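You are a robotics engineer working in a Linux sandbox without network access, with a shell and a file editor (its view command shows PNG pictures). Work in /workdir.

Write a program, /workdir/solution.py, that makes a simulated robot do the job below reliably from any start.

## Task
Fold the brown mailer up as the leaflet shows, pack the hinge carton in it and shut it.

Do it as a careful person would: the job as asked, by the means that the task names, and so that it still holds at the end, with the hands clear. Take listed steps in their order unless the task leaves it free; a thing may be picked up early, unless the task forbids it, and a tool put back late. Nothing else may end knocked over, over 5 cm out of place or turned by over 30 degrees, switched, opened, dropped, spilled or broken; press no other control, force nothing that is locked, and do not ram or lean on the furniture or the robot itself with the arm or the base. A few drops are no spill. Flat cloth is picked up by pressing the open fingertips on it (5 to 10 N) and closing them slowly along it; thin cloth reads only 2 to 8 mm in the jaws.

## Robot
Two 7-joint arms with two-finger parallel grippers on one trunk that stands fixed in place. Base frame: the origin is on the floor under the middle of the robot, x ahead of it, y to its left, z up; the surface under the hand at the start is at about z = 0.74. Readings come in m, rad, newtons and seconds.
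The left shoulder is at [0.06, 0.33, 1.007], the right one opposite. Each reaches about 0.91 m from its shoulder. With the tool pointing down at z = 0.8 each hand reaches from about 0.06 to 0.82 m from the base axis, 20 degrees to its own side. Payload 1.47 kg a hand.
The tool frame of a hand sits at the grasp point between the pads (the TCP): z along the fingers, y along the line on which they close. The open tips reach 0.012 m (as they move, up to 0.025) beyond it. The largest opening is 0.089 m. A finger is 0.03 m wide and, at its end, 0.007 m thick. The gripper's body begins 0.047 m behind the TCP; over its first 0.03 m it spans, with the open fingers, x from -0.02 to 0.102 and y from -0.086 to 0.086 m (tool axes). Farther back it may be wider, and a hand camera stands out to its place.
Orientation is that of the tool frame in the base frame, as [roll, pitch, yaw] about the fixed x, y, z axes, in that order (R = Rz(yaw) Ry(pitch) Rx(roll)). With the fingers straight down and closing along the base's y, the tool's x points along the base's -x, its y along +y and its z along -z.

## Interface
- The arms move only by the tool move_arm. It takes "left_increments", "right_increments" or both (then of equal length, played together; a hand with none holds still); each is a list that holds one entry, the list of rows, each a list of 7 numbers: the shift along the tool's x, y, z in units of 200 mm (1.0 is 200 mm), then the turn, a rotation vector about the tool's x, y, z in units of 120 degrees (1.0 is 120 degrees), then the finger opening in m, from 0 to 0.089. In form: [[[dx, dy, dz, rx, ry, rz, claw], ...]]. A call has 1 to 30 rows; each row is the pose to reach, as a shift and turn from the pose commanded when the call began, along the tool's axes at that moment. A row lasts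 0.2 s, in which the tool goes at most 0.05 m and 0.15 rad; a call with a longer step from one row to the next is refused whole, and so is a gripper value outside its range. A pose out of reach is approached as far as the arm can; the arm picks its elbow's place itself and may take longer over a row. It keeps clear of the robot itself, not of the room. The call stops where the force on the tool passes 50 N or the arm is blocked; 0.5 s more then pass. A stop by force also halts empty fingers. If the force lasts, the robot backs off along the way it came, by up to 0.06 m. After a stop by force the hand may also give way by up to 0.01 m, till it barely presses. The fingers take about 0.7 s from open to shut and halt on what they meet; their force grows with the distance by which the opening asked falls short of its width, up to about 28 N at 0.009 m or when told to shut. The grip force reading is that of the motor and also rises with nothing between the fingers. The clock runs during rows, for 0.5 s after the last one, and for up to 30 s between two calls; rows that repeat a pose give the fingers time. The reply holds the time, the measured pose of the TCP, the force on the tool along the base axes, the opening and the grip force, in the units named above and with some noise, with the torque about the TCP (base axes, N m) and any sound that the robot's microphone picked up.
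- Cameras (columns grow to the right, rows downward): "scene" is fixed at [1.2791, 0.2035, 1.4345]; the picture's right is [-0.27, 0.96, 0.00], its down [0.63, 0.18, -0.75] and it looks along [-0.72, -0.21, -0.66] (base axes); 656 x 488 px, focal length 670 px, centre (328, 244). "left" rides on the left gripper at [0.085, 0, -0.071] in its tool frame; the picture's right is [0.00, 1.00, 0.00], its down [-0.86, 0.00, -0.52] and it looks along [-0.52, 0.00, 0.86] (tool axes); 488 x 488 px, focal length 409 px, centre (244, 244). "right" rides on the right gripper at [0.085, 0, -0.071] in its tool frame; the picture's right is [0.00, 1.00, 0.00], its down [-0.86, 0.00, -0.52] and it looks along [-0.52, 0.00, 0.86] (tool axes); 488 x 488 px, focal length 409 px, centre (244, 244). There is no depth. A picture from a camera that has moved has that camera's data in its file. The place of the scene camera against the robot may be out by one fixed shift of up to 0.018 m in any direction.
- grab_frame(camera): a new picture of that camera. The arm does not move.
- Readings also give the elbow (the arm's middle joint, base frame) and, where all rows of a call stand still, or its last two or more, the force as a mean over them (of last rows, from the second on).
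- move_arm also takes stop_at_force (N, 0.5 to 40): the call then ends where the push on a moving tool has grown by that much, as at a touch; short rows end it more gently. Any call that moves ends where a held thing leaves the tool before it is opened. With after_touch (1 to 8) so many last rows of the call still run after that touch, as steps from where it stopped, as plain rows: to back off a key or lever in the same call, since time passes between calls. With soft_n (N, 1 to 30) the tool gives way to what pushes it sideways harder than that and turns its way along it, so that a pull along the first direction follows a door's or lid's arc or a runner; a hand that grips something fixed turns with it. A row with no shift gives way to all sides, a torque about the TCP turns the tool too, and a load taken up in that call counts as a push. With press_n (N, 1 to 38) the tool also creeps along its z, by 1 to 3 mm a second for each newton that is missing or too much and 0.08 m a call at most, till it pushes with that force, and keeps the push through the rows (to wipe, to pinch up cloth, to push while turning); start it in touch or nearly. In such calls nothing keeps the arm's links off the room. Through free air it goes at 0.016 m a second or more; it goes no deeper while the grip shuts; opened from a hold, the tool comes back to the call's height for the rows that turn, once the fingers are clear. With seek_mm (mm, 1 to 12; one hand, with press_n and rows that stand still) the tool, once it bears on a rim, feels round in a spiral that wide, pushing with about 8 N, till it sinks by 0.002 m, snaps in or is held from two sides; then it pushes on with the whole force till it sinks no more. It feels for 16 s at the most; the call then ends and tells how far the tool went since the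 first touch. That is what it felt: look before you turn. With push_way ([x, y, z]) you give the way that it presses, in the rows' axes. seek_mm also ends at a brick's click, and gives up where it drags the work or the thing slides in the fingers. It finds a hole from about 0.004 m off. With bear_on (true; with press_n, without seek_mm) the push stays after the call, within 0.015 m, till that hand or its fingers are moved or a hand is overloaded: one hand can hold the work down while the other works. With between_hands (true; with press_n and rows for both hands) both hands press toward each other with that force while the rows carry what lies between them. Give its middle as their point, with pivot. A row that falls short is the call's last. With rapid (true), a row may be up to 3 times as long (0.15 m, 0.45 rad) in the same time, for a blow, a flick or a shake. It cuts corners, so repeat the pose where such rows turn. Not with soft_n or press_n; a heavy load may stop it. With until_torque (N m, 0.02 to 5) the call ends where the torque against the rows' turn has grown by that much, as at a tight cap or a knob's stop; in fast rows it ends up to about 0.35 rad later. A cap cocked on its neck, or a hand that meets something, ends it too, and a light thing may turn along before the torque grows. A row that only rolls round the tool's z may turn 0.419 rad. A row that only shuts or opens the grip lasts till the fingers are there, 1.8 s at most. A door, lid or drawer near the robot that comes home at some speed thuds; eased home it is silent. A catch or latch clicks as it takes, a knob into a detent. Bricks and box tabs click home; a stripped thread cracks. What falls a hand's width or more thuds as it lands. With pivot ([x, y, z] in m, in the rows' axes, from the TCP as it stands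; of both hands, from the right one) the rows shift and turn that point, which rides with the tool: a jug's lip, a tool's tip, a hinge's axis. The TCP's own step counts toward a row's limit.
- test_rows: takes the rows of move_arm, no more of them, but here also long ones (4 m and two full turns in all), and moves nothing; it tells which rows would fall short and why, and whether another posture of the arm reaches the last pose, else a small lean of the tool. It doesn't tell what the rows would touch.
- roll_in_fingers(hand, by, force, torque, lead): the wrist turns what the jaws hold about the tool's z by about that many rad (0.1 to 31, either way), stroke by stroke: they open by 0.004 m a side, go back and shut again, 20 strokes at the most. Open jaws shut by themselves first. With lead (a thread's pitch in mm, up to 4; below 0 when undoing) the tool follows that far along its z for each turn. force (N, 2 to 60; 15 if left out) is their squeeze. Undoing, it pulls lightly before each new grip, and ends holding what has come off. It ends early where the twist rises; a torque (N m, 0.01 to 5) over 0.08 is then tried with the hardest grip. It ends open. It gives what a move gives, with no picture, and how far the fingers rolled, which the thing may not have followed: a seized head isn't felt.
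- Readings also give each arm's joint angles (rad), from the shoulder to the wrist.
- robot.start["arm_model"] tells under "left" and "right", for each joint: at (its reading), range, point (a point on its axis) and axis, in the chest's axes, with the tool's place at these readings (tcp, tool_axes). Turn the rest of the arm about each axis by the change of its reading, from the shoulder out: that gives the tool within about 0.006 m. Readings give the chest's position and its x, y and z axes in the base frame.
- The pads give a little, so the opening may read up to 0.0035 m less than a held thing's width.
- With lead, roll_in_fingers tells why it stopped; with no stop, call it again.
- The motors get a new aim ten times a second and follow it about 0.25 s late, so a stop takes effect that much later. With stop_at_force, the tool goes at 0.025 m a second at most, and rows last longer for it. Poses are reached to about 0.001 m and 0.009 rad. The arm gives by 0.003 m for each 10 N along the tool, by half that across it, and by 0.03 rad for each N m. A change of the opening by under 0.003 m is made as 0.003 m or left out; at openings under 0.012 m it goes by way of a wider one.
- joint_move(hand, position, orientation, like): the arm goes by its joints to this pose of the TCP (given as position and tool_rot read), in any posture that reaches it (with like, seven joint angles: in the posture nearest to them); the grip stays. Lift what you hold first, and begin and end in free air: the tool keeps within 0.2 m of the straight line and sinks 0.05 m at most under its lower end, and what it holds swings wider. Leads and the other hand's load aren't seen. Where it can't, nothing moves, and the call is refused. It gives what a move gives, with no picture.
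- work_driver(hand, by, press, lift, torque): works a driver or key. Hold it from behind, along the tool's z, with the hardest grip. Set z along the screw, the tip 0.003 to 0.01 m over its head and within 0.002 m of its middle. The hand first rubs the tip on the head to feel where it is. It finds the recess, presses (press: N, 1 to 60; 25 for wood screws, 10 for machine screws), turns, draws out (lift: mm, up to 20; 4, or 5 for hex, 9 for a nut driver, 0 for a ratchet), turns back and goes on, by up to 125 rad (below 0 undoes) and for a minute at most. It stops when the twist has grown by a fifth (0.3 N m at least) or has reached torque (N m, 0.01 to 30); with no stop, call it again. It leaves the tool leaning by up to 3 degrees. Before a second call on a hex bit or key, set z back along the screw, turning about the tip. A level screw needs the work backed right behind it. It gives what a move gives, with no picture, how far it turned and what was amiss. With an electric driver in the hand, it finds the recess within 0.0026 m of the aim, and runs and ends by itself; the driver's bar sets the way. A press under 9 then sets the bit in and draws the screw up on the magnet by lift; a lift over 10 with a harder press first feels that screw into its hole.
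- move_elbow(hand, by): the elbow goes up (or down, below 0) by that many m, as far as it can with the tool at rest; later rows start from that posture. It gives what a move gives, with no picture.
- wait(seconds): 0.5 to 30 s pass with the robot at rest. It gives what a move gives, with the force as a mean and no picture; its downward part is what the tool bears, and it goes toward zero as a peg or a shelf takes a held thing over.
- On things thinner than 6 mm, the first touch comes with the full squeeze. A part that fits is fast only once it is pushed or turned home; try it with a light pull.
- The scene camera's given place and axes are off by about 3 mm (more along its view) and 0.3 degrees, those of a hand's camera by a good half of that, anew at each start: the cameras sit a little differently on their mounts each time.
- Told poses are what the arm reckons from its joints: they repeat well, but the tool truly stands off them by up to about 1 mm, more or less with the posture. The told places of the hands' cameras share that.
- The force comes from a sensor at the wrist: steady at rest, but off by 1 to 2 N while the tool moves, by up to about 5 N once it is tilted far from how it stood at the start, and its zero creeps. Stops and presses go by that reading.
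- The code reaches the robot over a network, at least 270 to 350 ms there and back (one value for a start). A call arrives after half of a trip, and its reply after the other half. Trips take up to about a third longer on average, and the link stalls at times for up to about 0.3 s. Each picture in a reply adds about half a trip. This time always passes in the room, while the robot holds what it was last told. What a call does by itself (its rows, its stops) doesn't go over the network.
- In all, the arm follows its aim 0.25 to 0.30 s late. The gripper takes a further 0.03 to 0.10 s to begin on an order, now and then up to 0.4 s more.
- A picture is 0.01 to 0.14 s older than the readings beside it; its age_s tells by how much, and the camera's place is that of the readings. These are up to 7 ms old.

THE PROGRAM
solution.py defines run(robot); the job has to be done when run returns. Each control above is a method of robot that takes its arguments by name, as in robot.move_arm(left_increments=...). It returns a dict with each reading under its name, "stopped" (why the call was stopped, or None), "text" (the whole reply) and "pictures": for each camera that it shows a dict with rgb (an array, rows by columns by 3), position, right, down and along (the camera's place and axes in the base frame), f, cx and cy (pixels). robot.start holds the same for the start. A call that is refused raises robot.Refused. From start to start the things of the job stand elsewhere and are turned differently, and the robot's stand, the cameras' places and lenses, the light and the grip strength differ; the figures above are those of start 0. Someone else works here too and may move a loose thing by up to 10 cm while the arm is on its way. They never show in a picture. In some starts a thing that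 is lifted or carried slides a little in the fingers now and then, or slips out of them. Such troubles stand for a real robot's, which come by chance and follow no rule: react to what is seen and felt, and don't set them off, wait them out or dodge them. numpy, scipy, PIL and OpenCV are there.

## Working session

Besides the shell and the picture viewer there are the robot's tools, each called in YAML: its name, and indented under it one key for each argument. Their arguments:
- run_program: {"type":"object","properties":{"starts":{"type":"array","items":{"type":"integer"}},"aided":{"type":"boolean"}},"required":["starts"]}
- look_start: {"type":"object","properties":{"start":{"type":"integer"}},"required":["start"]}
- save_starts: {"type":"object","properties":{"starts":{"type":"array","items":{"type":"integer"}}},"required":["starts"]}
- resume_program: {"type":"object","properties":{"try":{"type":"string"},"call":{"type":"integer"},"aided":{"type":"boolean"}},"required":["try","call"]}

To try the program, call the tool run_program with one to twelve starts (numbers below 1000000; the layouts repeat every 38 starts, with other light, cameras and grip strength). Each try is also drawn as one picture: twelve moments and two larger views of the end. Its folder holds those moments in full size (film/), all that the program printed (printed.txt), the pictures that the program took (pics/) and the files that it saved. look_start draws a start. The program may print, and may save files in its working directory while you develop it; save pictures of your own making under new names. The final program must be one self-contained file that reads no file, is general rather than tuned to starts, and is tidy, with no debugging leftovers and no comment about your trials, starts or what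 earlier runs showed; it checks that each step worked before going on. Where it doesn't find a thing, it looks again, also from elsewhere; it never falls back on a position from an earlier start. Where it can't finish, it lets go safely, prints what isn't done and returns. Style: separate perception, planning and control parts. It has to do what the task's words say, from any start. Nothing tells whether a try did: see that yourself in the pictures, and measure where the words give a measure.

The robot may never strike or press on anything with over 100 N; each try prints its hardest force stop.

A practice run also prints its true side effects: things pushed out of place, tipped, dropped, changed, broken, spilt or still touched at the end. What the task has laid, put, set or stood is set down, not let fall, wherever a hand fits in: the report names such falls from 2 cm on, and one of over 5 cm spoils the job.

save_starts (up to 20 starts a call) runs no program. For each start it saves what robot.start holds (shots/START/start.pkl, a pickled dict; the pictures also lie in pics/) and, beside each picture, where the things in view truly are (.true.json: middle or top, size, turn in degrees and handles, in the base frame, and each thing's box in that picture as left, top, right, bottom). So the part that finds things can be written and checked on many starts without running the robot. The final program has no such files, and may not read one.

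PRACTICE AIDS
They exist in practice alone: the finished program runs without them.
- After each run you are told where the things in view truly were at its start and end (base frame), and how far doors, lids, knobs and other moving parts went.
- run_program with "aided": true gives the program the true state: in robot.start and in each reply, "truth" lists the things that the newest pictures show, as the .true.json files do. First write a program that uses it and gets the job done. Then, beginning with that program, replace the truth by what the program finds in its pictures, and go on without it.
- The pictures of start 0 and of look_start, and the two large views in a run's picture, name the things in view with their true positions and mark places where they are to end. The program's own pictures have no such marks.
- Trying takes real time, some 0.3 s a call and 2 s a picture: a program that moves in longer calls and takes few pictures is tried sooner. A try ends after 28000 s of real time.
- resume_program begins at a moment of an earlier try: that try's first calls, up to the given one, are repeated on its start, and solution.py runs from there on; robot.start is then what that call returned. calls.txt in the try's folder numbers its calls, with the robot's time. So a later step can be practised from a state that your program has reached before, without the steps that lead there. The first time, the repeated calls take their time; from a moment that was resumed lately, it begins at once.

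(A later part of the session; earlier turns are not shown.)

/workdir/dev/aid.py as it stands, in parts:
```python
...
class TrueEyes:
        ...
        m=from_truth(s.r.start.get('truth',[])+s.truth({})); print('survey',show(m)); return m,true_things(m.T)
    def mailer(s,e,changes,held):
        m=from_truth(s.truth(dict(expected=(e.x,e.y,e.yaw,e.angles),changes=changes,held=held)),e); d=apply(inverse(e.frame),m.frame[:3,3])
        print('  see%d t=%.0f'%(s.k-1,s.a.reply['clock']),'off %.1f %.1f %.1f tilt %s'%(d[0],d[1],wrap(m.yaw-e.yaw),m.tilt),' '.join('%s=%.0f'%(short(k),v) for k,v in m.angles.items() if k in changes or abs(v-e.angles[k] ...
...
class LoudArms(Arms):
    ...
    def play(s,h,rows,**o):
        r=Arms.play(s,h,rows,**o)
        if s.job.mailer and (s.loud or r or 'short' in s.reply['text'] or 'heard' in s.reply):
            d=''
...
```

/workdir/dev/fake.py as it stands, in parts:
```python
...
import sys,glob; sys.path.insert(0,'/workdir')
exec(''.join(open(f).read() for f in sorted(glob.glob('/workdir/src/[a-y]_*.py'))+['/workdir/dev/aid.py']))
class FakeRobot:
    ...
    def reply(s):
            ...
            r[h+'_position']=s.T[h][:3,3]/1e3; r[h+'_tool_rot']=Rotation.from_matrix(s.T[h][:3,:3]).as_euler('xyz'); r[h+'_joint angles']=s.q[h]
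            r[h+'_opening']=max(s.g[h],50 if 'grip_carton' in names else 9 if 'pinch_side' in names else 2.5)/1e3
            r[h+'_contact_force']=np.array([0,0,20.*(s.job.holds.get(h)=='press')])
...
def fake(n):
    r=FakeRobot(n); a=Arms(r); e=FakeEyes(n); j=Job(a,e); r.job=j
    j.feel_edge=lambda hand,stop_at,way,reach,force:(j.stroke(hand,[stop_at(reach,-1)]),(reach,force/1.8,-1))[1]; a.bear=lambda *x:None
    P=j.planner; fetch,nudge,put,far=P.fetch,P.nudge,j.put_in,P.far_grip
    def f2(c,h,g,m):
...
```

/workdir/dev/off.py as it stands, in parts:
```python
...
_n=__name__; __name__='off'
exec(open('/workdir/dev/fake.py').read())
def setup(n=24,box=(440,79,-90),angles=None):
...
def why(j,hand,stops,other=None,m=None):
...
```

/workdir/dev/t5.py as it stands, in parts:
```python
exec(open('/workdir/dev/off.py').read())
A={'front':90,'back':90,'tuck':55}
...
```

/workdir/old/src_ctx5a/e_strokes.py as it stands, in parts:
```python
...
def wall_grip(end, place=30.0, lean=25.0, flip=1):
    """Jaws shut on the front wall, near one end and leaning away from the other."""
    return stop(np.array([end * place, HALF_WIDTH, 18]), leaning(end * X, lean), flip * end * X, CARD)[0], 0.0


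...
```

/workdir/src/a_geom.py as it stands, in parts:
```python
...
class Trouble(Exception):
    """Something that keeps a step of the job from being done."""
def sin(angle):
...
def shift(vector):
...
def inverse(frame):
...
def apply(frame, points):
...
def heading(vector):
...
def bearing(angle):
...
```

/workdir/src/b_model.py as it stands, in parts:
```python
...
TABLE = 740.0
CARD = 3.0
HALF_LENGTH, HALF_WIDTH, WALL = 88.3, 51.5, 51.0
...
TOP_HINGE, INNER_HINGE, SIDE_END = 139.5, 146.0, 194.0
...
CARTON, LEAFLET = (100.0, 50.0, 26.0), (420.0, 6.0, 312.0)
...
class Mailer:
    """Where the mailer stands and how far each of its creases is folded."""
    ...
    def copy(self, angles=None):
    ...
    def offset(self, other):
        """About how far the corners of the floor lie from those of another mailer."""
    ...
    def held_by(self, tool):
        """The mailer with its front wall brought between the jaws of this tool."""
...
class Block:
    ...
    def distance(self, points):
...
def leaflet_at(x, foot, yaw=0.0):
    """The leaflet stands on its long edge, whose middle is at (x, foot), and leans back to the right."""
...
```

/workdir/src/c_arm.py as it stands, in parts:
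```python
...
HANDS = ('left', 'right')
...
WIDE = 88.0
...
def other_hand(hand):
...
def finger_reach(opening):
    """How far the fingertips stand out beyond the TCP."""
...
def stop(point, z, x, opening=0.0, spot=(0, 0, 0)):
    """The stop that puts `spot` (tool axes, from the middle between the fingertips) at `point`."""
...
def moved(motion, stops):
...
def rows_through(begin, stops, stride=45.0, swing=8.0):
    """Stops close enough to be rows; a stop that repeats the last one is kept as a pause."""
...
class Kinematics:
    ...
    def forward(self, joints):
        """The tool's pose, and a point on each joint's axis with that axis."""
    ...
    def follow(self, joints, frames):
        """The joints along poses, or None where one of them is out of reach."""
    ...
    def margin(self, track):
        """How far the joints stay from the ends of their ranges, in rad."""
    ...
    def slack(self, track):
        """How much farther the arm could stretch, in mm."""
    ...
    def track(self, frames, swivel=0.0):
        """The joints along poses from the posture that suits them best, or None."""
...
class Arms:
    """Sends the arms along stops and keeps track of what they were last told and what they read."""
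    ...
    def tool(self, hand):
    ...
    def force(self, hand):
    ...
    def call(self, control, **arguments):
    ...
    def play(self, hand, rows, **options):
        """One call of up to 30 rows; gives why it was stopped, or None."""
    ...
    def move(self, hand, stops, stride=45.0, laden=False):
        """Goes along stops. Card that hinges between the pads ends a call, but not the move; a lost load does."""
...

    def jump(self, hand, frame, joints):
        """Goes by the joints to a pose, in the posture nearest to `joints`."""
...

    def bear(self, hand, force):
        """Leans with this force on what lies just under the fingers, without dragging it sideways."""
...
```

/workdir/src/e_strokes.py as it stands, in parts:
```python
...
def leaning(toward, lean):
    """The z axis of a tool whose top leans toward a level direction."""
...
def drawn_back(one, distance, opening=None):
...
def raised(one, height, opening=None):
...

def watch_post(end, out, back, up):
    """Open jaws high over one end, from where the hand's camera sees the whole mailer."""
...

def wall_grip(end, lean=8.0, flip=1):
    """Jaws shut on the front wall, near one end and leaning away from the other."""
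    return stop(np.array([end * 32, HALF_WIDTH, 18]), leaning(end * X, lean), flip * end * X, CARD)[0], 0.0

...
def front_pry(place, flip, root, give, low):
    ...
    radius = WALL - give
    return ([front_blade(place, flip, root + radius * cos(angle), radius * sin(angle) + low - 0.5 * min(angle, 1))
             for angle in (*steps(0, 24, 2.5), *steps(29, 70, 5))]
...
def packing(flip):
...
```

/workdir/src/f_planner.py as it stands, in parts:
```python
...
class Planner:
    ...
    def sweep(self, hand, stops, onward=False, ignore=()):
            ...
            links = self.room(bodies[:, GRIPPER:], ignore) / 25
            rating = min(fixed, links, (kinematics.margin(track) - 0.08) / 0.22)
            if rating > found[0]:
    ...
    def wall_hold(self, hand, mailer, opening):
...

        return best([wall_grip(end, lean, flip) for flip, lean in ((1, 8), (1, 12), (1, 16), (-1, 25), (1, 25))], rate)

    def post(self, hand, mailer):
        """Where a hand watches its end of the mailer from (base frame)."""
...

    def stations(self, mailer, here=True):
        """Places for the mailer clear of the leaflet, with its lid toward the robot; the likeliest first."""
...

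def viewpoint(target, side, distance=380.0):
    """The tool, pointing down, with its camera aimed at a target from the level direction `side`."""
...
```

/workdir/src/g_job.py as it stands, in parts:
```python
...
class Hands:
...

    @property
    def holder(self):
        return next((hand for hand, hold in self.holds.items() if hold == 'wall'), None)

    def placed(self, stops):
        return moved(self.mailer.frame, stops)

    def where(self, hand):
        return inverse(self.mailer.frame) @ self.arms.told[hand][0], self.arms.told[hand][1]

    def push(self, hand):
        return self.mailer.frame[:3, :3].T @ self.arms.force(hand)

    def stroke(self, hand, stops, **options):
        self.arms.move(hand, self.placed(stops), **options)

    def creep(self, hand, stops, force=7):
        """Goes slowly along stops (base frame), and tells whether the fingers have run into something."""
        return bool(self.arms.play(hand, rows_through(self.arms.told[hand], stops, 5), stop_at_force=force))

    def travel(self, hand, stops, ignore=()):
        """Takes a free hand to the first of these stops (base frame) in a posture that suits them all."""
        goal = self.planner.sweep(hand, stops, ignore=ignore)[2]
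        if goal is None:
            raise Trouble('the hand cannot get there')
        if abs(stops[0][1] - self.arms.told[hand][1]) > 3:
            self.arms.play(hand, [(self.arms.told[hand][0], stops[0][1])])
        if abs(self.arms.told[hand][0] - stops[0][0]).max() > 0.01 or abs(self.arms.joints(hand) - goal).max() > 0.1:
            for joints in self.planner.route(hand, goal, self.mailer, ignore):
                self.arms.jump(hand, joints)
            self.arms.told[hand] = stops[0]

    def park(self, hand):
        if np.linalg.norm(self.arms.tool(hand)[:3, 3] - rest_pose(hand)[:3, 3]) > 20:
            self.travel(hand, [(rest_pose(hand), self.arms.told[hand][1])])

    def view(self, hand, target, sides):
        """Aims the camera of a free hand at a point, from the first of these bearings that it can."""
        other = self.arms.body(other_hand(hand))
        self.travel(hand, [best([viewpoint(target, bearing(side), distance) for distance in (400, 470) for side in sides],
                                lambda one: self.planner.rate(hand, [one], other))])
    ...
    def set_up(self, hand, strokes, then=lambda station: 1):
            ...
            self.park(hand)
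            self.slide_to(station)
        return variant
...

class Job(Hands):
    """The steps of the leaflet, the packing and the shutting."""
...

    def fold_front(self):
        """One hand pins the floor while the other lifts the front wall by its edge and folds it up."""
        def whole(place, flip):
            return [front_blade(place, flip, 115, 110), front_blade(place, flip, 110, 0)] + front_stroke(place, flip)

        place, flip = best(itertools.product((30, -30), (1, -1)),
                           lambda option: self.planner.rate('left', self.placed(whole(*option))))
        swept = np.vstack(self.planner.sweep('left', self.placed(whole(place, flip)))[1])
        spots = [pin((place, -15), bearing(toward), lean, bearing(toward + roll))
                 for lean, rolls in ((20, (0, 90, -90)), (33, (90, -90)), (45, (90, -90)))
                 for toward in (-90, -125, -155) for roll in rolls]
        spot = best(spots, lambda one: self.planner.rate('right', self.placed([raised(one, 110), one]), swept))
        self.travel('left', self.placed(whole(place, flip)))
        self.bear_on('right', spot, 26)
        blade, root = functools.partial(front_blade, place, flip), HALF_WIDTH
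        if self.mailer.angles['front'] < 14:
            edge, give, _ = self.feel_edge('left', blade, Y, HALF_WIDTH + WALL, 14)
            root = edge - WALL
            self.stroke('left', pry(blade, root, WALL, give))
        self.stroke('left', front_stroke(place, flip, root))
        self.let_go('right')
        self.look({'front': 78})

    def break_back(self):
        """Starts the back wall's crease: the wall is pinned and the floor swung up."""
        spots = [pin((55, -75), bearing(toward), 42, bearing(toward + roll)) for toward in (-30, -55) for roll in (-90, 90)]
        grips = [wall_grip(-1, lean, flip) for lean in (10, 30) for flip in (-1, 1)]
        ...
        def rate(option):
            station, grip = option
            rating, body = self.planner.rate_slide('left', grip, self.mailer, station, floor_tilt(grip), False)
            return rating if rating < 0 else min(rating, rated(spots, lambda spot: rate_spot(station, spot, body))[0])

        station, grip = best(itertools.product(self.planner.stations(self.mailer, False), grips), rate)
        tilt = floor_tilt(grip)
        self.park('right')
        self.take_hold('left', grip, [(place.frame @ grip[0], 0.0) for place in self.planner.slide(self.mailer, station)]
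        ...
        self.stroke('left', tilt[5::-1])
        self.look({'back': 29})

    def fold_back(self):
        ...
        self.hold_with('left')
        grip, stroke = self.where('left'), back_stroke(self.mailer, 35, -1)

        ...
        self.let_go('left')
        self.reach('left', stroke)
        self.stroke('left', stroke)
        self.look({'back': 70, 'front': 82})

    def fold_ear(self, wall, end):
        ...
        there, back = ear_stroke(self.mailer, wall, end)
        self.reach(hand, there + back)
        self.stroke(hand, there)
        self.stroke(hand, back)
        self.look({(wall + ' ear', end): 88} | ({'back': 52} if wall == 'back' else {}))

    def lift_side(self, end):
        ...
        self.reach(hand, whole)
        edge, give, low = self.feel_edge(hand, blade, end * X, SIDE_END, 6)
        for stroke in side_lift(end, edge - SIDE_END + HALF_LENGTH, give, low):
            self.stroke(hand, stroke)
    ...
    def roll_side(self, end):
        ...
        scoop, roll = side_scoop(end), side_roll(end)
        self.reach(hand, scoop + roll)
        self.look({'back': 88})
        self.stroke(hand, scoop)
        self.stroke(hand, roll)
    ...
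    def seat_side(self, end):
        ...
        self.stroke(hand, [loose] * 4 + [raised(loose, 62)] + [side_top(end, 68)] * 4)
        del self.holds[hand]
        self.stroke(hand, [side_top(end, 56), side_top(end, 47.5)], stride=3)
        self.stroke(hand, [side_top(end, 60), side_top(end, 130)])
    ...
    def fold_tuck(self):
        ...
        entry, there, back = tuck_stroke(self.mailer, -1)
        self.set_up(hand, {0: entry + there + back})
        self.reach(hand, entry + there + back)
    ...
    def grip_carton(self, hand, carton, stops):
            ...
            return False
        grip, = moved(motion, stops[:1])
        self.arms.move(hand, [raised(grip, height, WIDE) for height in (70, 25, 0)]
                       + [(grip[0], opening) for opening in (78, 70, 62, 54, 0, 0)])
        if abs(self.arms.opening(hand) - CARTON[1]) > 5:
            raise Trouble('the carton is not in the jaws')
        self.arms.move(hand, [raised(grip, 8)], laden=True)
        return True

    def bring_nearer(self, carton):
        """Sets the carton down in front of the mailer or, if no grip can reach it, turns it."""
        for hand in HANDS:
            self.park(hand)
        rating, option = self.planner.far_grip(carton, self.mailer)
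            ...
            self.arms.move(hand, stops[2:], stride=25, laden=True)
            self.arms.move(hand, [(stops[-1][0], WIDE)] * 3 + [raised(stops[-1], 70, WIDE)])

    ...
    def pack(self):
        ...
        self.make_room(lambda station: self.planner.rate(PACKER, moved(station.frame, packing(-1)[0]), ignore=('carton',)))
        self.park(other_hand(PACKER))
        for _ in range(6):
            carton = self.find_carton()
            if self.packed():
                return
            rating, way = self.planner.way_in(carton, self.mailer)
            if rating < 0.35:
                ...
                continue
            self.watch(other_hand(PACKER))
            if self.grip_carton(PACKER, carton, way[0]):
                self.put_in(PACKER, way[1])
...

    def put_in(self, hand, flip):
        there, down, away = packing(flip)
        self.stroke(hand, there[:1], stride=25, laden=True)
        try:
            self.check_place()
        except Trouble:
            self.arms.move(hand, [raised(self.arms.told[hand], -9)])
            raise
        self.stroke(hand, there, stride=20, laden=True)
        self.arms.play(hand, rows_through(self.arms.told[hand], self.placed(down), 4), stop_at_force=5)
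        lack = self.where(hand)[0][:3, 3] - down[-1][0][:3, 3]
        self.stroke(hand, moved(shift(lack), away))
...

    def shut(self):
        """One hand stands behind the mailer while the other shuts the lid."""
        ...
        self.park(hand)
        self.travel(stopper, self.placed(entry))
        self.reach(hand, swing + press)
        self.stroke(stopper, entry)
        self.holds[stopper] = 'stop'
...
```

```bash
cd /workdir && export OMP_NUM_THREADS=1 && cat > dev/ed.py <<'E'
def sub(p,old,new):
    s=open(p).read(); assert old in s,(p,old); open(p,'w').write(s.replace(old,new))
def between(p,a,b,new):
    s=open(p).read(); i=s.index(a); j=s.index(b,i) if b else len(s); open(p,'w').write(s[:i]+new+s[j:])
E
python - <<'E'
exec(open('dev/ed.py').read())
sub('src/e_strokes.py',"radius * sin(angle) + low - 0.5 * min(angle, 1))","radius * sin(angle) + low)")
between('src/c_arm.py',"    def jump(","    def bear(",'''    def jump(self, hand, joints, splits=2):
        """Goes by the joints to the pose that these give; where the robot finds no way, in shorter legs."""
        frame = self.kinematics[hand].forward(joints)[0]
        try:
            self.call(self.robot.joint_move, hand=hand, position=(frame[:3, 3] / 1000).tolist(), like=joints.tolist(),
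                      orientation=Rotation.from_matrix(frame[:3, :3]).as_euler('xyz').tolist())
        except Trouble:
            if not splits:
                raise
            for leg in ((self.joints(hand) + joints) / 2, joints):
                self.jump(hand, leg, splits - 1)
        self.told[hand] = (self.tool(hand) if self.reply['stopped'] else frame, self.told[hand][1])
        if self.reply['stopped']:
            raise Trouble(self.reply['stopped'])

''')
p='src/g_job.py'
between(p,"    def placed(","class Job(",'''    @property
    def loose(self):
        return not {'wall', 'side', 'press'} & set(self.holds.values())

    @property
    def firm(self):
        """Whether the front wall is kept upright, by a hand or by a finished side."""
        return not self.loose or self.mailer.angles['inner', 1] > 70

    def placed(self, stops):
        return moved(self.mailer.frame, stops)

    def where(self, hand):
        return inverse(self.mailer.frame) @ self.arms.told[hand][0], self.arms.told[hand][1]

    def tip(self, hand):
        """Where the fingertips of a shut hand truly are."""
        return apply(inverse(self.mailer.frame) @ self.arms.tool(hand), finger_reach(0) * Z)

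    def push(self, hand):
        return self.mailer.frame[:3, :3].T @ self.arms.force(hand)

    def stroke(self, hand, stops, **options):
        self.arms.move(hand, self.placed(stops), **options)

    def creep(self, hand, stops, force=7):
        """Goes slowly along stops (base frame), and tells whether the fingers have run into something."""
        return bool(self.arms.play(hand, rows_through(self.arms.told[hand], stops, 5), stop_at_force=force))

    def travel(self, hand, stops, ignore=()):
        """Takes a free hand to the first of these stops (base frame) in a posture that suits them all."""
        goal = self.planner.sweep(hand, stops, ignore=ignore)[2]
        if goal is None:
            raise Trouble('the hand cannot get there')
        if abs(stops[0][1] - self.arms.told[hand][1]) > 3:
            self.arms.play(hand, [(self.arms.told[hand][0], stops[0][1])])
        if abs(self.arms.joints(hand) - goal).max() > 0.04:
            for joints in self.planner.route(hand, goal, self.mailer, ignore):
                self.arms.jump(hand, joints)

    def park(self, hand):
        if np.linalg.norm(self.arms.tool(hand)[:3, 3] - rest_pose(hand)[:3, 3]) > 20:
            self.travel(hand, [(rest_pose(hand), self.arms.told[hand][1])])

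    def view(self, hand, target, sides):
        """Aims the camera of a free hand at a point, from the first of these bearings that it can."""
        other = self.arms.body(other_hand(hand))
        self.travel(hand, [best([viewpoint(target, bearing(side), distance) for distance in (400, 470) for side in sides],
                                lambda one: self.planner.rate(hand, [one], other))])

    def watch(self, hand):
        self.travel(hand, self.planner.post(hand, self.mailer))

    def outlooks(self, still):
        """Takes the free hands from one place to the next from which they see the mailer."""
        free = [hand for hand in HANDS if hand not in self.holds]
        if still:
            yield
        for hand in free:
            self.watch(hand)
        yield
        for hand in free:
            self.view(hand, self.mailer.frame[:3, 3], [-END[hand] * side for side in (30, 60, 90)])
            yield

    def look(self, changes=None, still=False):
        """Finds the mailer anew. `changes` are the angles that the last stroke should have left."""
        if self.holder and self.arms.opening(self.holder) < 0.3:
            self.let_go(self.holder)
        before, self.mailer = self.mailer, self.mailer.copy(changes)
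        if self.holder:
            self.mailer = self.mailer.held_by(self.arms.tool(self.holder))
        for _ in self.outlooks(still):
            found = self.eyes.mailer(self.mailer, before, bool(self.holder))
            if found:
                self.mailer = found
                return
        self.mailer = before
        raise Trouble('the mailer is not to be seen')

    def check_place(self):
        """A mailer that no hand holds may have been moved."""
        planned = self.mailer
        self.look(still=True)
        if planned.offset(self.mailer) > 25:
            raise Trouble('the mailer has been moved')

    def reach(self, strokes):
        """Takes hands to the beginnings of their strokes (hand -> stops), and makes sure of the mailer's place."""
        def go():
            for hand, stops in placed.items():
                self.travel(hand, stops)

        placed = {hand: self.placed(stops) for hand, stops in strokes.items()}
        go()
        if self.loose:
            self.check_place()
            go()

    def bear_on(self, hand, spot, force):
        self.reach({hand: [raised(spot, 110), spot]})
        self.holds[hand] = 'press'
        self.stroke(hand, [raised(spot, 110), raised(spot, 12), spot])
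        self.arms.bear(hand, force)

    def let_go(self, hand):
        """Takes the load off a hand, opens it if it grips something, and draws it back."""
        hold, opening = self.holds.pop(hand, None), self.arms.opening(hand)
        if hold == 'carton' and opening > CARTON[1] - 5:
            self.creep(hand, [raised(self.arms.told[hand], -75)], 4)
        if hold in ('wall', 'side') or opening > self.arms.told[hand][1] + 1:
            opening = min(WIDE, opening + {'wall': 17 if self.firm else 29, 'side': 50}.get(hold, 12))
        here = self.arms.tool(hand), opening
        self.arms.move(hand, [here] * 3 + [drawn_back(here, 12), drawn_back(here, 120)])

    def clear_off(self):
        """Lets go of everything and takes both hands out of the way, the one that does not hold first."""
        for hand in sorted(HANDS, key=lambda hand: hand in self.holds):
            if hand in self.holds or self.arms.tool(hand)[2, 3] < TABLE + 220:
                self.let_go(hand)
        for hand in HANDS:
            self.park(hand)

    def take_hold(self, hand, grip, opening, then=()):
        entry = wall_entry(self.mailer, grip, opening)
        self.reach({hand: entry + list(then)})
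        self.stroke(hand, entry[:2])
        if self.creep(hand, self.placed(entry[2:])):
            raise Trouble('the fingers have run into something at the front wall')
        self.stroke(hand, [(grip[0], opening * share) for share in (0.7, 0.45, 0.2, 0, 0)])
        self.holds[hand] = 'wall'
        if not 0.3 < self.arms.opening(hand) < 5:
            raise Trouble('the front wall is not in the jaws')

    def hold_with(self, hand):
        """Has this hand hold the front wall, and the other let go."""
        other = other_hand(hand)
        if self.holds.get(hand) != 'wall':
            if hand in self.holds:
                self.let_go(hand)
            opening = 22 if self.holder or self.mailer.angles['inner', 1] > 70 else 44
            self.take_hold(hand, self.planner.wall_hold(hand, self.mailer, opening), opening)
        if other in self.holds:
            self.let_go(other)

    def slide_to(self, station):
        if station is not self.mailer:
            grip = self.where(self.holder)
            self.arms.move(self.holder, [(place.frame @ grip[0], 0.0) for place in self.planner.slide(self.mailer, station)])
            self.mailer = station
            self.look()
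            if not self.holder or station.offset(self.mailer) > 30:
                raise Trouble('the mailer has slipped in the fingers')

    def set_up(self, hand, strokes, then=lambda station: 1):
        """Has the other hand hold the mailer where this one has room for one of the strokes, and says for which."""
        holder = other_hand(hand)
        self.hold_with(holder)
        grip = self.where(holder)

        def rate(option):
            station, variant = option
            rating, body = self.planner.rate_slide(holder, grip, self.mailer, station)
            if rating >= 0:
                rating = min(rating, self.planner.rate(hand, moved(station.frame, strokes[variant]), body))
            return (rating if rating < 0 else min(rating, then(station))) * (1.3 if station is self.mailer else 1)

        station, variant = best(itertools.product(self.planner.stations(self.mailer), strokes), rate)
        if station is not self.mailer:
            self.park(hand)
            self.slide_to(station)
        return variant

    def feel_height(self, hand, stop_at, level):
        """Lowers a fingertip on what lies at about this level, and gives the height that it gets down to."""
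        self.stroke(hand, [stop_at(level + up) for up in (20, 8, 4, 0, -4)])
        return self.tip(hand)[2]

    def feel_edge(self, hand, stop_at, way, reach, force):
        """Presses a fingertip on an edge that lies about `reach` out along `way`.

        Gives how far out the edge truly lies, and by how much the two arms give under the force.
        """
        self.stroke(hand, [stop_at(reach + 9)], stride=4)
        free, holder = self.push(hand) @ way, self.tip(other_hand(hand))
        reach -= force / 2.2
        for _ in range(7):
            self.stroke(hand, [stop_at(reach)], stride=4)
            felt = self.push(hand) @ way - free
            if abs(felt - force) < 0.17 * force:
                lag = self.tip(hand) - apply(self.where(hand)[0], finger_reach(0) * Z)
                give = (lag + holder - self.tip(other_hand(hand))) @ way
                return reach + give, give
            reach -= np.clip((force - felt) / 1.8, -4, 5)
        raise Trouble('the edge of the card is not where it was seen')


''')
between(p,"    def fold_front(","    def break_back(",'''    def fold_front(self):
        """One hand pins the floor while the other lifts the front wall by its edge and folds it up."""
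        def whole(sway, place, flip):
            return [front_blade(place, flip, 112, 110), front_blade(place, flip, 112, 0)] + front_stroke(place, flip, sway)

        sway, place, flip = best(itertools.product((0, -12, -22, 12), (30, -30), (1, -1)),
                                 lambda option: self.planner.rate('left', self.placed(whole(*option))))
        swept = np.vstack(self.planner.sweep('left', self.placed(whole(sway, place, flip)))[1])
        spots = [pin((place, -15), bearing(toward), lean, bearing(toward + roll))
                 for lean, rolls in ((20, (0, 90, -90)), (33, (90, -90)), (45, (90, -90)))
                 for toward in (-90, -125, -155) for roll in rolls]
        spot = best(spots, lambda one: self.planner.rate('right', self.placed([raised(one, 110), one]), swept))
        self.park('right')
        self.reach({'left': whole(sway, place, flip), 'right': [raised(spot, 110), spot]})
        self.bear_on('right', spot, 26)
        blade, edge = functools.partial(front_blade, place, flip), HALF_WIDTH + WALL
        if self.mailer.angles['front'] < 14:
            low = self.feel_height('left', lambda up: blade(edge - 20, up), CARD) - CARD + 0.3
            self.stroke('left', [blade(edge - 20, 9), blade(edge + 9, 9)])
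            edge, give = self.feel_edge('left', lambda out: blade(out, low), Y, edge, 14)
            self.stroke('left', front_pry(place, flip, edge - WALL, give, low))
        self.stroke('left', front_stroke(place, flip, sway, edge - WALL))
        self.let_go('right')
        self.look({'front': 73})

''')
sub(p,'''        self.reach({hand: [raised(spot, 110), spot]})
        self.holds[hand] = 'press'
''','''        self.travel(hand, self.placed([raised(spot, 110), spot]))
        self.holds[hand] = 'press'
''')
sub(p,'''            rating, body = self.planner.rate_slide('left', grip, self.mailer, station, floor_tilt(grip), False)
''','''            rating, body = self.planner.rate_slide('left', grip, self.mailer, station, wall_entry(self.mailer, grip, 44),
                                                   floor_tilt(grip))
''')
between(p,"        tilt = floor_tilt(grip)\n","        self.slide_to(station)",'''        onward = [(place.frame @ grip[0], 0.0) for place in self.planner.slide(self.mailer, station)]
        self.park('right')
        self.take_hold('left', grip, 44, moved(inverse(self.mailer.frame), onward + moved(station.frame, floor_tilt(grip))))
''')
sub(p,"self.look({'back': 29})","self.look({'back': 27})")
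sub(p,"self.look({'back': 70, 'front': 82})","self.look({'back': 64, 'front': 73})")
sub(p,"self.reach('left', stroke)","self.reach({'left': stroke})")
for a in ("there + back","whole","stroke","entry","entry + there + back"):
    sub(p,"self.reach(hand, %s)"%a,"self.reach({hand: %s})"%a)
sub(p,"{'back': 52} if wall","{'back': 50} if wall")
sub(p,'''        edge, give, low = self.feel_edge(hand, blade, end * X, SIDE_END, 6)
''','''        low = self.feel_height(hand, lambda up: blade(SIDE_END + 14, up), 0) - 0.5
        edge, give = self.feel_edge(hand, lambda out: blade(out, low), end * X, SIDE_END, 6)
''')
sub(p,'''        self.reach(hand, scoop + roll)
        self.look({'back': 88})
''','''        self.look({'back': 88, 'front': 90})
        self.reach({hand: scoop + roll})
''')
sub(p,'''        self.travel(stopper, self.placed(entry))
        self.reach(hand, swing + press)
''','''        self.reach({stopper: entry, hand: swing + press})
''')
between(p,"        grip, = moved(motion, stops[:1])","    def bring_nearer(",'''        grip, = moved(motion, stops[:1])
        self.arms.move(hand, [raised(grip, height, WIDE) for height in (70, 30)])
        if self.creep(hand, [(grip[0], WIDE)]):
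            raise Trouble('the fingers have run into something at the carton')
        self.arms.move(hand, [(grip[0], opening) for opening in (78, 70, 62, 54, 0, 0)])
        if abs(self.arms.opening(hand) - CARTON[1]) > 5:
            raise Trouble('the carton is not in the jaws')
        self.holds[hand] = 'carton'
        self.arms.move(hand, [raised(grip, 8)], laden=True)
        return True

''')
sub(p,'''            self.arms.move(hand, [(stops[-1][0], WIDE)] * 3''','''            del self.holds[hand]
            self.arms.move(hand, [(stops[-1][0], WIDE)] * 3''')
sub(p,'''        self.park(other_hand(PACKER))
        for _ in range(6):
            carton = self.find_carton()
            if self.packed():
                return
''','''        for _ in range(6):
            carton = self.find_carton()
            if self.packed():
                return
''')
sub(p,'''            self.watch(other_hand(PACKER))
''','''            self.park(PACKER)
            self.travel(other_hand(PACKER), self.planner.post(other_hand(PACKER), self.mailer, way[0]))
''')
between(p,"    def put_in(","    def shut(",'''    def put_in(self, hand, flip):
        there, down, away = packing(flip)
        self.stroke(hand, there[:1], stride=25, laden=True)
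        self.check_place()
        self.stroke(hand, there, stride=20, laden=True)
        self.creep(hand, self.placed(down), 5)
        del self.holds[hand]
        self.stroke(hand, moved(shift(self.where(hand)[0][:3, 3] - down[-1][0][:3, 3]), away))
        self.look()

''')
p='src/f_planner.py'
between(p,"    def post(","    def stations(",'''    def post(self, hand, mailer, coming=()):
        """Where a hand watches its end of the mailer from, clear of the other arm and of its coming stops."""
        other = self.sweep(other_hand(hand), coming, ignore=('carton',))[1] if coming else self.arms.body(other_hand(hand))
        posts = [moved(mailer.frame, [watch_post(END[hand], *place)])
                 for place in ((180, 60, 270), (200, 20, 300), (150, 0, 320), (220, -60, 300), (100, 0, 340), (260, 40, 340))]
        return best(posts, lambda stops: self.rate(hand, stops, other.reshape(-1, 4)))

''')
p='dev/fake.py'
between(p,"    j.feel_edge=","    P=j.planner","""    j.feel_edge=lambda hand,stop_at,way,reach,force:(j.stroke(hand,[stop_at(reach)]),(reach,force/1.8))[1]; a.bear=lambda *x:None
    j.feel_height=lambda hand,stop_at,level:(j.stroke(hand,[stop_at(level)]),level)[1]
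""")
sub(p,"50 if 'grip_carton' in names","50 if 'grip_carton' in names or s.job.holds.get(h)=='carton'")
p='dev/aid.py'
sub(p,"def mailer(s,e,changes,held):\n","def mailer(s,e,b,held):\n        changes={k:v for k,v in e.angles.items() if v!=b.angles[k]}\n")
sub(p,"changes=changes,held=held","before=(b.x,b.y,b.yaw,b.angles),held=held")
sub(p,"""        r=Arms.play(s,h,rows,**o)
""","""        k=s.kinematics[h]; tr=k.follow(s.joints(h),[f for f,_ in thinned([s.told[h]]+rows)])
        r=Arms.play(s,h,rows,**o)
        if tr is not None and not r and s.job.mailer:
            dv=np.linalg.norm(k.forward(tr[-1])[1][3]-k.forward(s.joints(h))[1][3]); g=s.job.planner.room(s.body(h),('carton',))
            if dv>25 or g<12: print('   ELBOW off %.0f room %.0f'%(dv,g),h,np.round(10*tr[-1]),np.round(10*s.joints(h)))
""")
E
(python dev/fake.py 24 0 25 31 5 > /tmp/a.txt 2>&1 & python dev/fake.py 11 3 32 12 2 > /tmp/b.txt 2>&1; wait); cat /tmp/a.txt /tmp/b.txt
```

```text
24 t=41 jumps 5 cpu 1 0 FAILS there is no room for the arms ['post:-inf']
0 t=41 jumps 5 cpu 1 0 FAILS there is no room for the arms ['post:-inf']
25 t=39 jumps 4 cpu 1 0 FAILS there is no room for the arms ['post:-inf']
31 t=42 jumps 5 cpu 1 0 FAILS there is no room for the arms ['post:-inf']
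5 t=41 jumps 5 cpu 1 0 FAILS there is no room for the arms ['post:-inf']
11 t=44 jumps 6 cpu 2 0 FAILS there is no room for the arms ['route:0.82', 'post:-inf']
3 t=41 jumps 5 cpu 1 0 FAILS there is no room for the arms ['post:-inf']
32 t=42 jumps 5 cpu 2 0 FAILS there is no room for the arms ['post:0.46', 'post:-inf']
12 t=41 jumps 5 cpu 1 0 FAILS there is no room for the arms ['post:-inf']
2 t=41 jumps 5 cpu 1 0 FAILS there is no room for the arms ['post:-inf']
```

```bash
cd /workdir && export OMP_NUM_THREADS=1 && python - <<'E'
exec(open('dev/ed.py').read())
between('src/e_strokes.py',"def watch_post(","def wall_grip(","")
p='src/f_planner.py'
between(p,"def viewpoint(",None,'''def viewpoint(target, side, out, up, aside=0.0):
    """Open jaws from which the hand's camera sees a target from the bearing `side`."""
    way = bearing(side)
    lean = np.degrees(np.arctan2(out + 40, up + 90)) - 22
    return stop(target + out * way + aside * np.cross(Z, way) + up * Z, leaning(way, lean), way, WIDE)
''')
between(p,"    def post(","    def stations(",'''    def outlook(self, hand, views, coming=()):
        """The best of some viewpoints, clear of the other arm and of its coming stops."""
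        other = self.sweep(other_hand(hand), coming, ignore=('carton',))[1] if coming else self.arms.body(other_hand(hand))
        return best(views, lambda one: self.rate(hand, [one], other.reshape(-1, 4)))

    def post(self, hand, mailer, coming=()):
        """Where a hand watches its side of the mailer from."""
        end = END[hand]
        places = ((180, 270, 60), (200, 300, 20), (150, 320, 0), (220, 300, -60), (100, 340, 0), (260, 340, 40), (260, 340, 140))
        return self.outlook(hand, [viewpoint(mailer.frame[:3, 3], -90 * end, out, up, -end * back)
                                   for out, up, back in places], coming)

''')
p='src/g_job.py'
between(p,"    def view(","    def outlooks(",'''    def view(self, hand, target, sides):
        """Aims the camera of a free hand at a point, from the first of these bearings that it can."""
        views = [viewpoint(target, side, out, up) for out, up in ((80, 310), (30, 340), (150, 360)) for side in sides]
        self.travel(hand, [self.planner.outlook(hand, views)])

    def watch(self, hand, coming=()):
        self.travel(hand, [self.planner.post(hand, self.mailer, coming)])

''')
sub(p,"self.travel(other_hand(PACKER), self.planner.post(other_hand(PACKER), self.mailer, way[0]))","self.watch(other_hand(PACKER), way[0])")
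E
(python dev/fake.py 24 0 25 31 5 > /tmp/a.txt 2>&1 & python dev/fake.py 11 3 32 12 2 > /tmp/b.txt 2>&1; wait); cat /tmp/a.txt /tmp/b.txt
```

```text
24 t=179 jumps 23 cpu 13 0(566, 59, 1) 1(520, 81, -90)['break_back:0.70', 'break_back:0.70'] 3(480, 81, -105) 6 FAILS there is no room for the arms ['wall_hold:-0.52']
0 t=179 jumps 23 cpu 13 0(587, 49, -4) 1(520, 81, -90)['break_back:0.70', 'break_back:0.70'] 3(480, 81, -105) 6 FAILS there is no room for the arms ['wall_hold:-0.52']
25 t=173 jumps 21 cpu 8 0(651, 168, -33) 1(480, 184, -105) 2(520, 204, -75) 6 FAILS there is no room for the arms ['wall_hold:-0.52']
31 t=179 jumps 23 cpu 4 0(615, 117, -9) 1(520, 138, -90) 3(480, 138, -105) 6 FAILS there is no room for the arms ['wall_hold:-0.52']
5 t=175 jumps 22 cpu 9 0(514, 163, -28) 1(480, 188, -105) 2(520, 208, -75) 6 FAILS there is no room for the arms ['wall_hold:-0.52']
11 t=191 jumps 26 cpu 15 0(536, 232, 28) 1(520, 231, -90) 2(520, 251, -75) 3(480, 231, -105) 6 FAILS there is no room for the arms ['wall_hold:-0.52']
3 t=180 jumps 23 cpu 6 0(590, -43, -10) 1(520, -11, -90) 2(480, -11, -105) 3(480, 9, -90) 6 FAILS there is no room for the arms ['wall_hold:-0.52']
32 t=187 jumps 25 cpu 12 0(635, 216, -8) 1(480, 231, -105) 2(520, 251, -75) 3(480, 231, -90) 6 FAILS there is no room for the arms ['wall_hold:-0.52']
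12 t=184 jumps 24 cpu 11 0(622, 167, -7) 1(480, 231, -105) 2(520, 251, -75) 3(480, 231, -90) 6 FAILS there is no room for the arms ['wall_hold:-0.52']
2 t=79 jumps 10 cpu 15 0(612, 33, -6) 1(520, 31, -60) 2 FAILS there is no room for the arms ['fold_back:-0.12']
```

```bash
cd /workdir && export OMP_NUM_THREADS=1 && python - <<'E'
exec(open('dev/ed.py').read())
sub('src/e_strokes.py',"def wall_grip(end, lean=8.0, flip=1):","def wall_grip(end, lean, flip=1, place=32.0):")
sub('src/e_strokes.py',"stop(np.array([end * 32, HALF_WIDTH, 18])","stop(np.array([end * place, HALF_WIDTH, 18])")
sub('src/f_planner.py',"best([wall_grip(end, lean, flip) for flip, lean in ((1, 8), (1, 12), (1, 16), (-1, 25), (1, 25))], rate)","best([wall_grip(end, lean, 1, place) for lean, place in ((25, 32), (8, 24), (8, 32))], rate)")
E
cat > dev/t3.py <<'E'
exec(open('/workdir/dev/off.py').read())
A={'front':90,'back':27}
def bodies(j,h,st): return j.planner.sweep(h,moved(j.mailer.frame,st))[1]
for y in (-11,31,81,131,231):
  for x,yaw in ((480,-90),(480,-75),(480,-105),(440,-90)):
    j=setup(24,(x,y,yaw),A); j.planner.things={'leaflet':leaflet_at(600,y-290)}
    out=''
    for roll in (1,-1):
        spot=pin((122,10),X,45,roll*Y); b=bodies(j,'right',[raised(spot,110),spot])
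        out+=' | pin%d '%roll+why(j,'right',[raised(spot,110),spot])
    out+=' | K '+why(j,'left',back_stroke(j.mailer,35,-1),None if b is None else b[-1])
    print(x,y,yaw,out.replace('margin','m').replace('slack','s'))
E
python dev/t3.py
```

```text
480 -11 -90  | pin1 m 0.85 s 261 low 15 room 35 | pin-1 m 0.56 s 261 low 15 room 35 | K m 0.20 s 88 low 107 room 265 other 109
480 -11 -75  | pin1 m 1.16 s 194 low 15 room 46 | pin-1 m 0.59 s 194 low 15 room 46 | K unreachable
480 -11 -105  | pin1 m 0.60 s 319 low 15 room 42 | pin-1 m 0.50 s 319 low 15 room 42 | K m 0.50 s 86 low 107 room 236 other 109
440 -11 -90  | pin1 m 0.71 s 296 low 15 room 35 | pin-1 m 0.58 s 296 low 15 room 35 | K m 0.10 s 119 low 107 room 265 other 109
480 31 -90  | pin1 m 0.87 s 255 low 15 room 35 | pin-1 m 0.51 s 255 low 15 room 35 | K m 0.24 s 112 low 107 room 265 other 109
480 31 -75  | pin1 m 1.17 s 190 low 15 room 44 | pin-1 m 0.55 s 190 low 15 room 44 | K unreachable
480 31 -105  | pin1 m 0.63 s 309 low 15 room 42 | pin-1 m 0.47 s 308 low 15 room 42 | K m 0.38 s 111 low 107 room 236 other 109
440 31 -90  | pin1 m 0.73 s 290 low 15 room 34 | pin-1 m 0.54 s 289 low 15 room 34 | K m 0.14 s 145 low 107 room 265 other 109
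480 81 -90  | pin1 m 0.91 s 244 low 15 room 35 | pin-1 m 0.46 s 243 low 15 room 34 | K m 0.32 s 138 low 107 room 265 other 109
480 81 -75  | pin1 m 1.20 s 180 low 15 room 39 | pin-1 m 0.49 s 180 low 15 room 39 | K unreachable
480 81 -105  | pin1 m 0.69 s 291 low 15 room 42 | pin-1 m 0.85 s 253 low 15 room -31 | K m 0.24 s 138 low 107 room 236 other 109
440 81 -90  | pin1 m 0.78 s 276 low 15 room 34 | pin-1 m 0.49 s 276 low 15 room 34 | K m 0.21 s 172 low 107 room 265 other 109
480 131 -90  | pin1 m 0.97 s 227 low 15 room 34 | pin-1 m 0.41 s 227 low 15 room 34 | K m 0.29 s 161 low 107 room 265 other 109
480 131 -75  | pin1 m 1.26 s 167 low 15 room 33 | pin-1 m 0.42 s 167 low 15 room 33 | K m 0.07 s 164 low 107 room 227 other 109
480 131 -105  | pin1 m 0.78 s 267 low 15 room 42 | pin-1 m 0.90 s 239 low 15 room -31 | K m 0.12 s 162 low 107 room 236 other 109
440 131 -90  | pin1 m 0.84 s 257 low 15 room 34 | pin-1 m 0.44 s 257 low 15 room 34 | K m 0.22 s 196 low 107 room 265 other 109
480 231 -90  | pin1 m 1.15 s 183 low 15 room 34 | pin-1 m 0.69 s 98 low 15 room -16 | K m 0.05 s 194 low 107 room 265 other 109
480 231 -75  | pin1 m 1.29 s 130 low 15 room 18 | pin-1 m 0.27 s 130 low 15 room 18 | K m 0.24 s 193 low 107 room 228 other 109
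480 231 -105  | pin1 m 1.00 s 209 low 15 room 42 | pin-1 m 1.02 s 189 low 15 room -31 | K unreachable
440 231 -90  | pin1 m 1.03 s 208 low 15 room 35 | pin-1 m 0.78 s 139 low 15 room -24 | K unreachable
```

```bash
cd /workdir && export OMP_NUM_THREADS=1 && python - <<'E'
exec(open('dev/ed.py').read())
sub('src/f_planner.py',"(kinematics.margin(track) - 0.08) / 0.22","(kinematics.margin(track) - 0.07) / 0.18")
p='src/g_job.py'
between(p,"        grip, stroke = self.where('left'), back_stroke","        self.slide_to(station)",'''        grip, spot = self.where('left'), pin((122, 10), X, 45, Y)

        def rate(option):
            station, stroke = option
            rating, _ = self.planner.rate_slide('left', grip, self.mailer, station)
            return rating if rating < 0 else min(rating, self.planner.rate_pair(
                'left', moved(station.frame, stroke), moved(station.frame, [raised(spot, 110), spot])))

        strokes = [back_stroke(self.mailer, 35, flip) for flip in (-1, 1)]
        station, stroke = best(itertools.product(self.planner.stations(self.mailer), strokes), rate)
''')
E
(python dev/fake.py $(seq 1 2 37) > /tmp/a.txt 2>&1 & python dev/fake.py $(seq 0 2 37) > /tmp/b.txt 2>&1; wait); cat /tmp/a.txt /tmp/b.txt | sed "s/'//g; s/fetch left/L/g; s/fetch right/R/g; s/lean //g; s/skew //g; s/, /,/g"
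```

```text
1 t=507 jumps 62 cpu 10 0(656,236,-24) 1(480,231,-90) 2(480,231,-60) 3(480,231,-90) 6[wall_hold:0.68] 16[L 35 0 r1.6]
3 t=514 jumps 61 cpu 16 0(590,-43,-10) 1(520,-11,-90) 3(480,9,-90) 6[wall_hold:0.67] 16[R 22 0 r3.6,L 0 0 r1.8]
5 t=523 jumps 65 cpu 16 0(514,163,-28) 1(480,188,-90) 2(480,188,-75) 3(480,188,-105) 6[wall_hold:0.68] 16[R 35 -22 r0.9,L 0 -0 r3.8]
7 t=519 jumps 63 cpu 14 0(588,42,-18) 1(480,81,-105) 2(480,81,-90) 3(480,81,-105) 6[wall_hold:0.66] 16[R 47 -22 r1.4,L 0 0 r2.3]
9 t=522 jumps 63 cpu 23 0(571,79,32) 1(480,107,-120)[break_back:0.70,break_back:0.70] 2(480,87,-90) 6[wall_hold:0.67] 16[R 35 -12 r1.1,L 0 0 r2.4]
11 t=513 jumps 63 cpu 13 0(536,232,28) 1(520,231,-90) 2(480,231,-60) 3(480,231,-105) 6[wall_hold:0.68] 16[L 35 0 r2.1]
13 t=516 jumps 63 cpu 11 0(517,46,-20) 1(480,81,-90) 3(480,81,-105) 6[wall_hold:0.66] 16[R 35 12 r1.0,L 0 0 r2.3]
15 t=505 jumps 62 cpu 21 0(444,98,-31) 1(520,151,-105)[break_back:0.70,break_back:0.70] 2(480,131,-90) 3(480,131,-105) 6[wall_hold:0.68] 16[L 35 12 r1.7]
17 t=511 jumps 60 cpu 29 0(563,32,32) 1(520,101,-90)[break_back:0.70,break_back:0.70] 6[wall_hold:0.67] 16[R 35 -12 r1.4,L 0 -0 r1.5]
19 t=508 jumps 62 cpu 18 0(518,156,0) 1(520,181,-105)[break_back:0.70,break_back:0.70] 2(480,181,-75) 3(480,181,-105) 6[wall_hold:0.68] 16[L 22 0 r1.1]
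21 t=507 jumps 62 cpu 19 0(525,146,-4) 1(520,181,-105)[break_back:0.70,break_back:0.70] 2(480,181,-75) 3(480,181,-105) 6[wall_hold:0.68] 16[L 22 0 r2.9]
23 t=79 jumps 10 cpu 15 0(557,88,4) 1(520,81,-60)[break_back:0.75] 2 FAILS there is no room for the arms [fold_back:-0.08]
25 t=522 jumps 66 cpu 21 0(651,168,-33) 1(480,184,-105) 2(480,184,-75) 3(480,184,-105) 6[wall_hold:0.68] 16[nudge 1.13,L 56 12 r1.1]
27 t=509 jumps 63 cpu 20 0(544,103,-9) 1(520,153,-105)[break_back:0.70,break_back:0.70] 2(480,133,-90) 3(480,133,-105) 6[wall_hold:0.68] 16[L 47 12 r1.8]
29 t=527 jumps 66 cpu 22 0(611,126,1) 1(520,151,-105)[break_back:0.70,break_back:0.70] 2(480,131,-90) 3(480,131,-105) 6[wall_hold:0.68] 16[R 35 0 r1.2,L 0 0 r3.2]
31 t=416 jumps 47 cpu 15 0(615,117,-9) 1(480,138,-105) 2(480,138,-90) 6[wall_hold:0.67] 16 FAILS the carton is out of reach [nudge -1.95]
33 t=512 jumps 61 cpu 16 0(516,-19,-54) 1(480,31,-105) 3(480,51,-90) 6[wall_hold:0.66] 16[R 0 0 r2.0,L 0 -0 r2.6]
35 t=518 jumps 63 cpu 23 0(592,82,7) 1(520,81,-90)[break_back:0.70,break_back:0.70] 3(480,81,-105) 6[wall_hold:0.66] 16[R 47 12 r1.5,L 0 0 r2.3]
37 t=515 jumps 62 cpu 17 0(580,-28,-31) 1(480,-14,-90) 3(480,6,-90) 6[wall_hold:0.66] 16[R 35 12 r1.5,L 0 0 r1.8]
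0 t=422 jumps 50 cpu 21 0(587,49,-4) 1(520,81,-90)[break_back:0.70,break_back:0.70] 3(480,81,-105) 6[wall_hold:0.66] 16 FAILS the carton is out of reach [nudge -0.53]
2 t=525 jumps 63 cpu 18 0(612,33,-6) 1(520,31,-75) 3(440,31,-90) 6[wall_hold:0.68] 16[nudge 1.20,R 47 12 r1.5,L 0 0 r3.0]
4 t=501 jumps 61 cpu 17 0(533,128,-2) 1(520,152,-60)[break_back:0.81] 3(480,152,-90) 6[wall_hold:0.66] 16[L 35 -12 r2.0]
6 t=513 jumps 61 cpu 24 0(549,71,28) 1(520,88,-90)[break_back:0.70,break_back:0.70] 6[wall_hold:0.67] 16[R 35 0 r1.2,L 0 0 r1.4]
8 t=509 jumps 62 cpu 21 0(583,188,5) 1(520,201,-105)[break_back:0.70,break_back:0.70] 2(480,181,-75) 3(480,181,-105) 6[wall_hold:0.68] 16[L 47 22 r1.3]
10 t=500 jumps 61 cpu 10 0(590,70,-34) 1(480,81,-90) 3(480,81,-105) 6[wall_hold:0.66] 16[L 35 12 r1.4]
12 t=512 jumps 63 cpu 24 0(622,167,-7) 1(480,231,-105) 2(480,231,-60) 3(480,231,-90) 6[wall_hold:0.68] 16[fetch:0.78,L 47 22 r0.6]
14 t=510 jumps 63 cpu 11 0(636,238,-16) 1(480,231,-105) 2(480,231,-60) 3(480,231,-90) 6[wall_hold:0.68] 16[L 22 0 r1.7]
16 t=518 jumps 63 cpu 19 0(543,54,4) 1(520,81,-90)[break_back:0.70,break_back:0.70] 3(480,81,-105) 6[wall_hold:0.66] 16[R 35 -12 r1.4,L 0 0 r2.3]
18 t=500 jumps 61 cpu 10 0(503,88,-24) 1(480,131,-90) 3(480,131,-105) 6[wall_hold:0.68] 16[L 35 0 r1.3]
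20 t=518 jumps 63 cpu 24 0(567,58,5) 1(520,81,-90)[break_back:0.70,break_back:0.70] 3(480,81,-105) 6[wall_hold:0.66] 16[R 22 0 r1.0,L 0 0 r2.3]
22 t=523 jumps 65 cpu 12 0(590,59,-32) 1(480,82,-105) 2(480,82,-90) 3(480,82,-105) 6[wall_hold:0.66] 16[R 35 0 r2.3,L 0 0 r2.3]
24 t=501 jumps 61 cpu 23 0(566,59,1) 1(520,81,-90)[break_back:0.70,break_back:0.70] 3(480,81,-105) 6[wall_hold:0.66] 16[L 35 0 r1.7]
26 t=500 jumps 61 cpu 21 0(566,87,-12) 1(520,83,-90)[break_back:0.70,break_back:0.70] 3(480,83,-105) 6[wall_hold:0.66] 16[L 35 -12 r1.3]
28 t=513 jumps 61 cpu 17 0(496,2,-7) 1(520,31,-75) 3(480,51,-90) 6[wall_hold:0.66] 16[R 35 -12 r1.1,L 0 0 r1.6]
30 t=519 jumps 63 cpu 11 0(613,53,-17) 1(480,81,-105) 2(480,81,-90) 3(480,81,-105) 6[wall_hold:0.66] 16[R 22 0 r2.4,L 0 0 r2.3]
32 t=529 jumps 68 cpu 20 0(635,216,-8) 1(480,231,-105) 2(480,231,-60) 3(480,231,-90) 6[wall_hold:0.68] 16[nudge 1.21,L 47 -12 r1.2]
34 t=504 jumps 62 cpu 20 0(614,223,4) 1(480,231,-60)[break_back:0.70,break_back:0.70] 3(480,231,-90) 6[wall_hold:0.68] 16[L 35 12 r1.1]
36 t=499 jumps 60 cpu 22 0(581,5,-5) 1(520,38,-60) 2[fold_back:0.55] 3(480,58,-90) 6[wall_hold:0.66] 16[L 47 12 r1.1]
```

```bash
cd /workdir && export OMP_NUM_THREADS=1 && cat > dev/t3.py <<'E'
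exec(open('/workdir/dev/off.py').read())
j,r=fake(23); j.mailer=j.mailer.copy({'front':73}); m0=j.mailer; P=j.planner
for st in (Mailer(480,81,-90,m0.angles),Mailer(480,81,-105,m0.angles),Mailer(480,81,-75,m0.angles)):
  for lean in (10,30):
    for flip in (-1,1):
        g=wall_grip(-1,lean,flip); rt,body=P.rate_slide('left',g,m0,st,wall_entry(m0,g,44),floor_tilt(g))
        s='%d %d %d slide %.2f'%(st.yaw,lean,flip,rt)
        if body is not None:
            for toward in (-30,-55):
                for roll in (-90,90):
                    spot=pin((55,-75),bearing(toward),42,bearing(toward+roll)); s+=' | '+why(j,'right',[raised(spot,110),spot],body,st).replace('margin','m').replace('slack','s').replace('low','l').replace('room','r').replace('other','o')
        print(s)
A={'front':90,'back':90,'tuck':55}
for n in (0,31):
    j,r=fake(n); j.mailer=Mailer(480,j.planner.things['leaflet'].frame[1,3]+372,-100,A); c=j.planner.things['carton']; k=j.arms.kinematics['right']
    way=bearing(heading(c.frame[:3,3]-k.shoulder)); st,mo=carton_nudge(c,way,35); fr=[f for f,_ in thinned(st)]
    for sw in (0,-0.5,0.5,-1,1,-1.5,1.5):
        tr=k.track(fr,sw)
        if tr is not None:
            B=np.array([k.body(q,0) for q in tr]); g=j.planner.things['leaflet'].distance(B.reshape(-1,4)[:,:3])-B.reshape(-1,4)[:,3]
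            print(n,sw,np.round(tr[1],2),'slack %.0f room %.0f ball %d'%(k.slack(tr),g.min(),g.argmin()%B.shape[1]))
E
python dev/t3.py
```

```text
-90 10 -1 slide 1.92 | m 0.40 s 284 l 18 r 128 o 7 | m 0.52 s 284 l 18 r 124 o 9 | m 0.41 s 283 l 18 r 160 o -8 | m 0.41 s 283 l 18 r 116 o -2
-90 10 1 slide -inf
-90 30 -1 slide -0.11
-90 30 1 slide -0.11
-105 10 -1 slide 0.71 | m 0.46 s 360 l 18 r 96 o 7 | m 0.46 s 360 l 18 r 96 o 9 | m 0.70 s 283 l 18 r 192 o -8 | m 0.74 s 271 l 18 r 138 o -2
-105 10 1 slide -inf
-105 30 -1 slide -0.11
-105 30 1 slide -0.11
-75 10 -1 slide 2.16 | m 0.76 s 266 l 18 r 23 o 7 | m 0.68 s 289 l 18 r 96 o 9 | m 0.47 s 365 l 18 r 39 o -9 | m 0.47 s 365 l 18 r 39 o -2
-75 10 1 slide -inf
-75 30 -1 slide -inf
-75 30 1 slide -inf
0 0 [ 0.1  1.   0.1  1.5 -0.  -0.2 -0.1] slack 84 room -32 ball 26
0 -0.5 [ 0.1  1.   0.1  1.5 -0.1 -0.2 -0.1] slack 85 room -34 ball 26
0 0.5 [ 0.1  1.   0.1  1.5  0.1 -0.2 -0.2] slack 84 room -35 ball 26
0 -1 [ 0.5  1.5 -1.2  0.9 -1.2 -0.7  2.2] slack 7 room -13 ball 27
0 1 [-0.2  1.5  1.3  0.9  1.3 -0.7 -2.4] slack 7 room -47 ball 20
0 -1.5 [ 0.5  1.7 -1.7  0.8 -0.9 -0.9  2.4] slack 3 room -6 ball 6
0 1.5 [-0.2  1.7  1.7  0.8  1.  -0.8 -2.6] slack 3 room -49 ball 19
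31 0 [ 0.1  1.1  0.1  1.3  0.1 -0.1 -0.2] slack 59 room -47 ball 27
31 -0.5 [ 0.1  1.1  0.1  1.2  0.4 -0.1 -0.5] slack 56 room -45 ball 29
31 0.5 [ 0.   1.2  0.1  1.3 -0.1 -0.1 -0.1] slack 58 room -45 ball 29
31 -1 [ 0.4  1.2 -0.3  1.1  1.4  0.1 -1.2] slack 38 room -45 ball 29
31 1 [-0.   1.2  0.2  1.2 -0.4 -0.1  0.2] slack 55 room -45 ball 29
31 -1.5 [ 0.7  1.4 -1.   1.1  1.9  0.5 -1.1] slack 40 room -45 ball 29
31 1.5 [-0.4  1.4  0.9  1.1 -1.8  0.3  0.8] slack 38 room -45 ball 29
```

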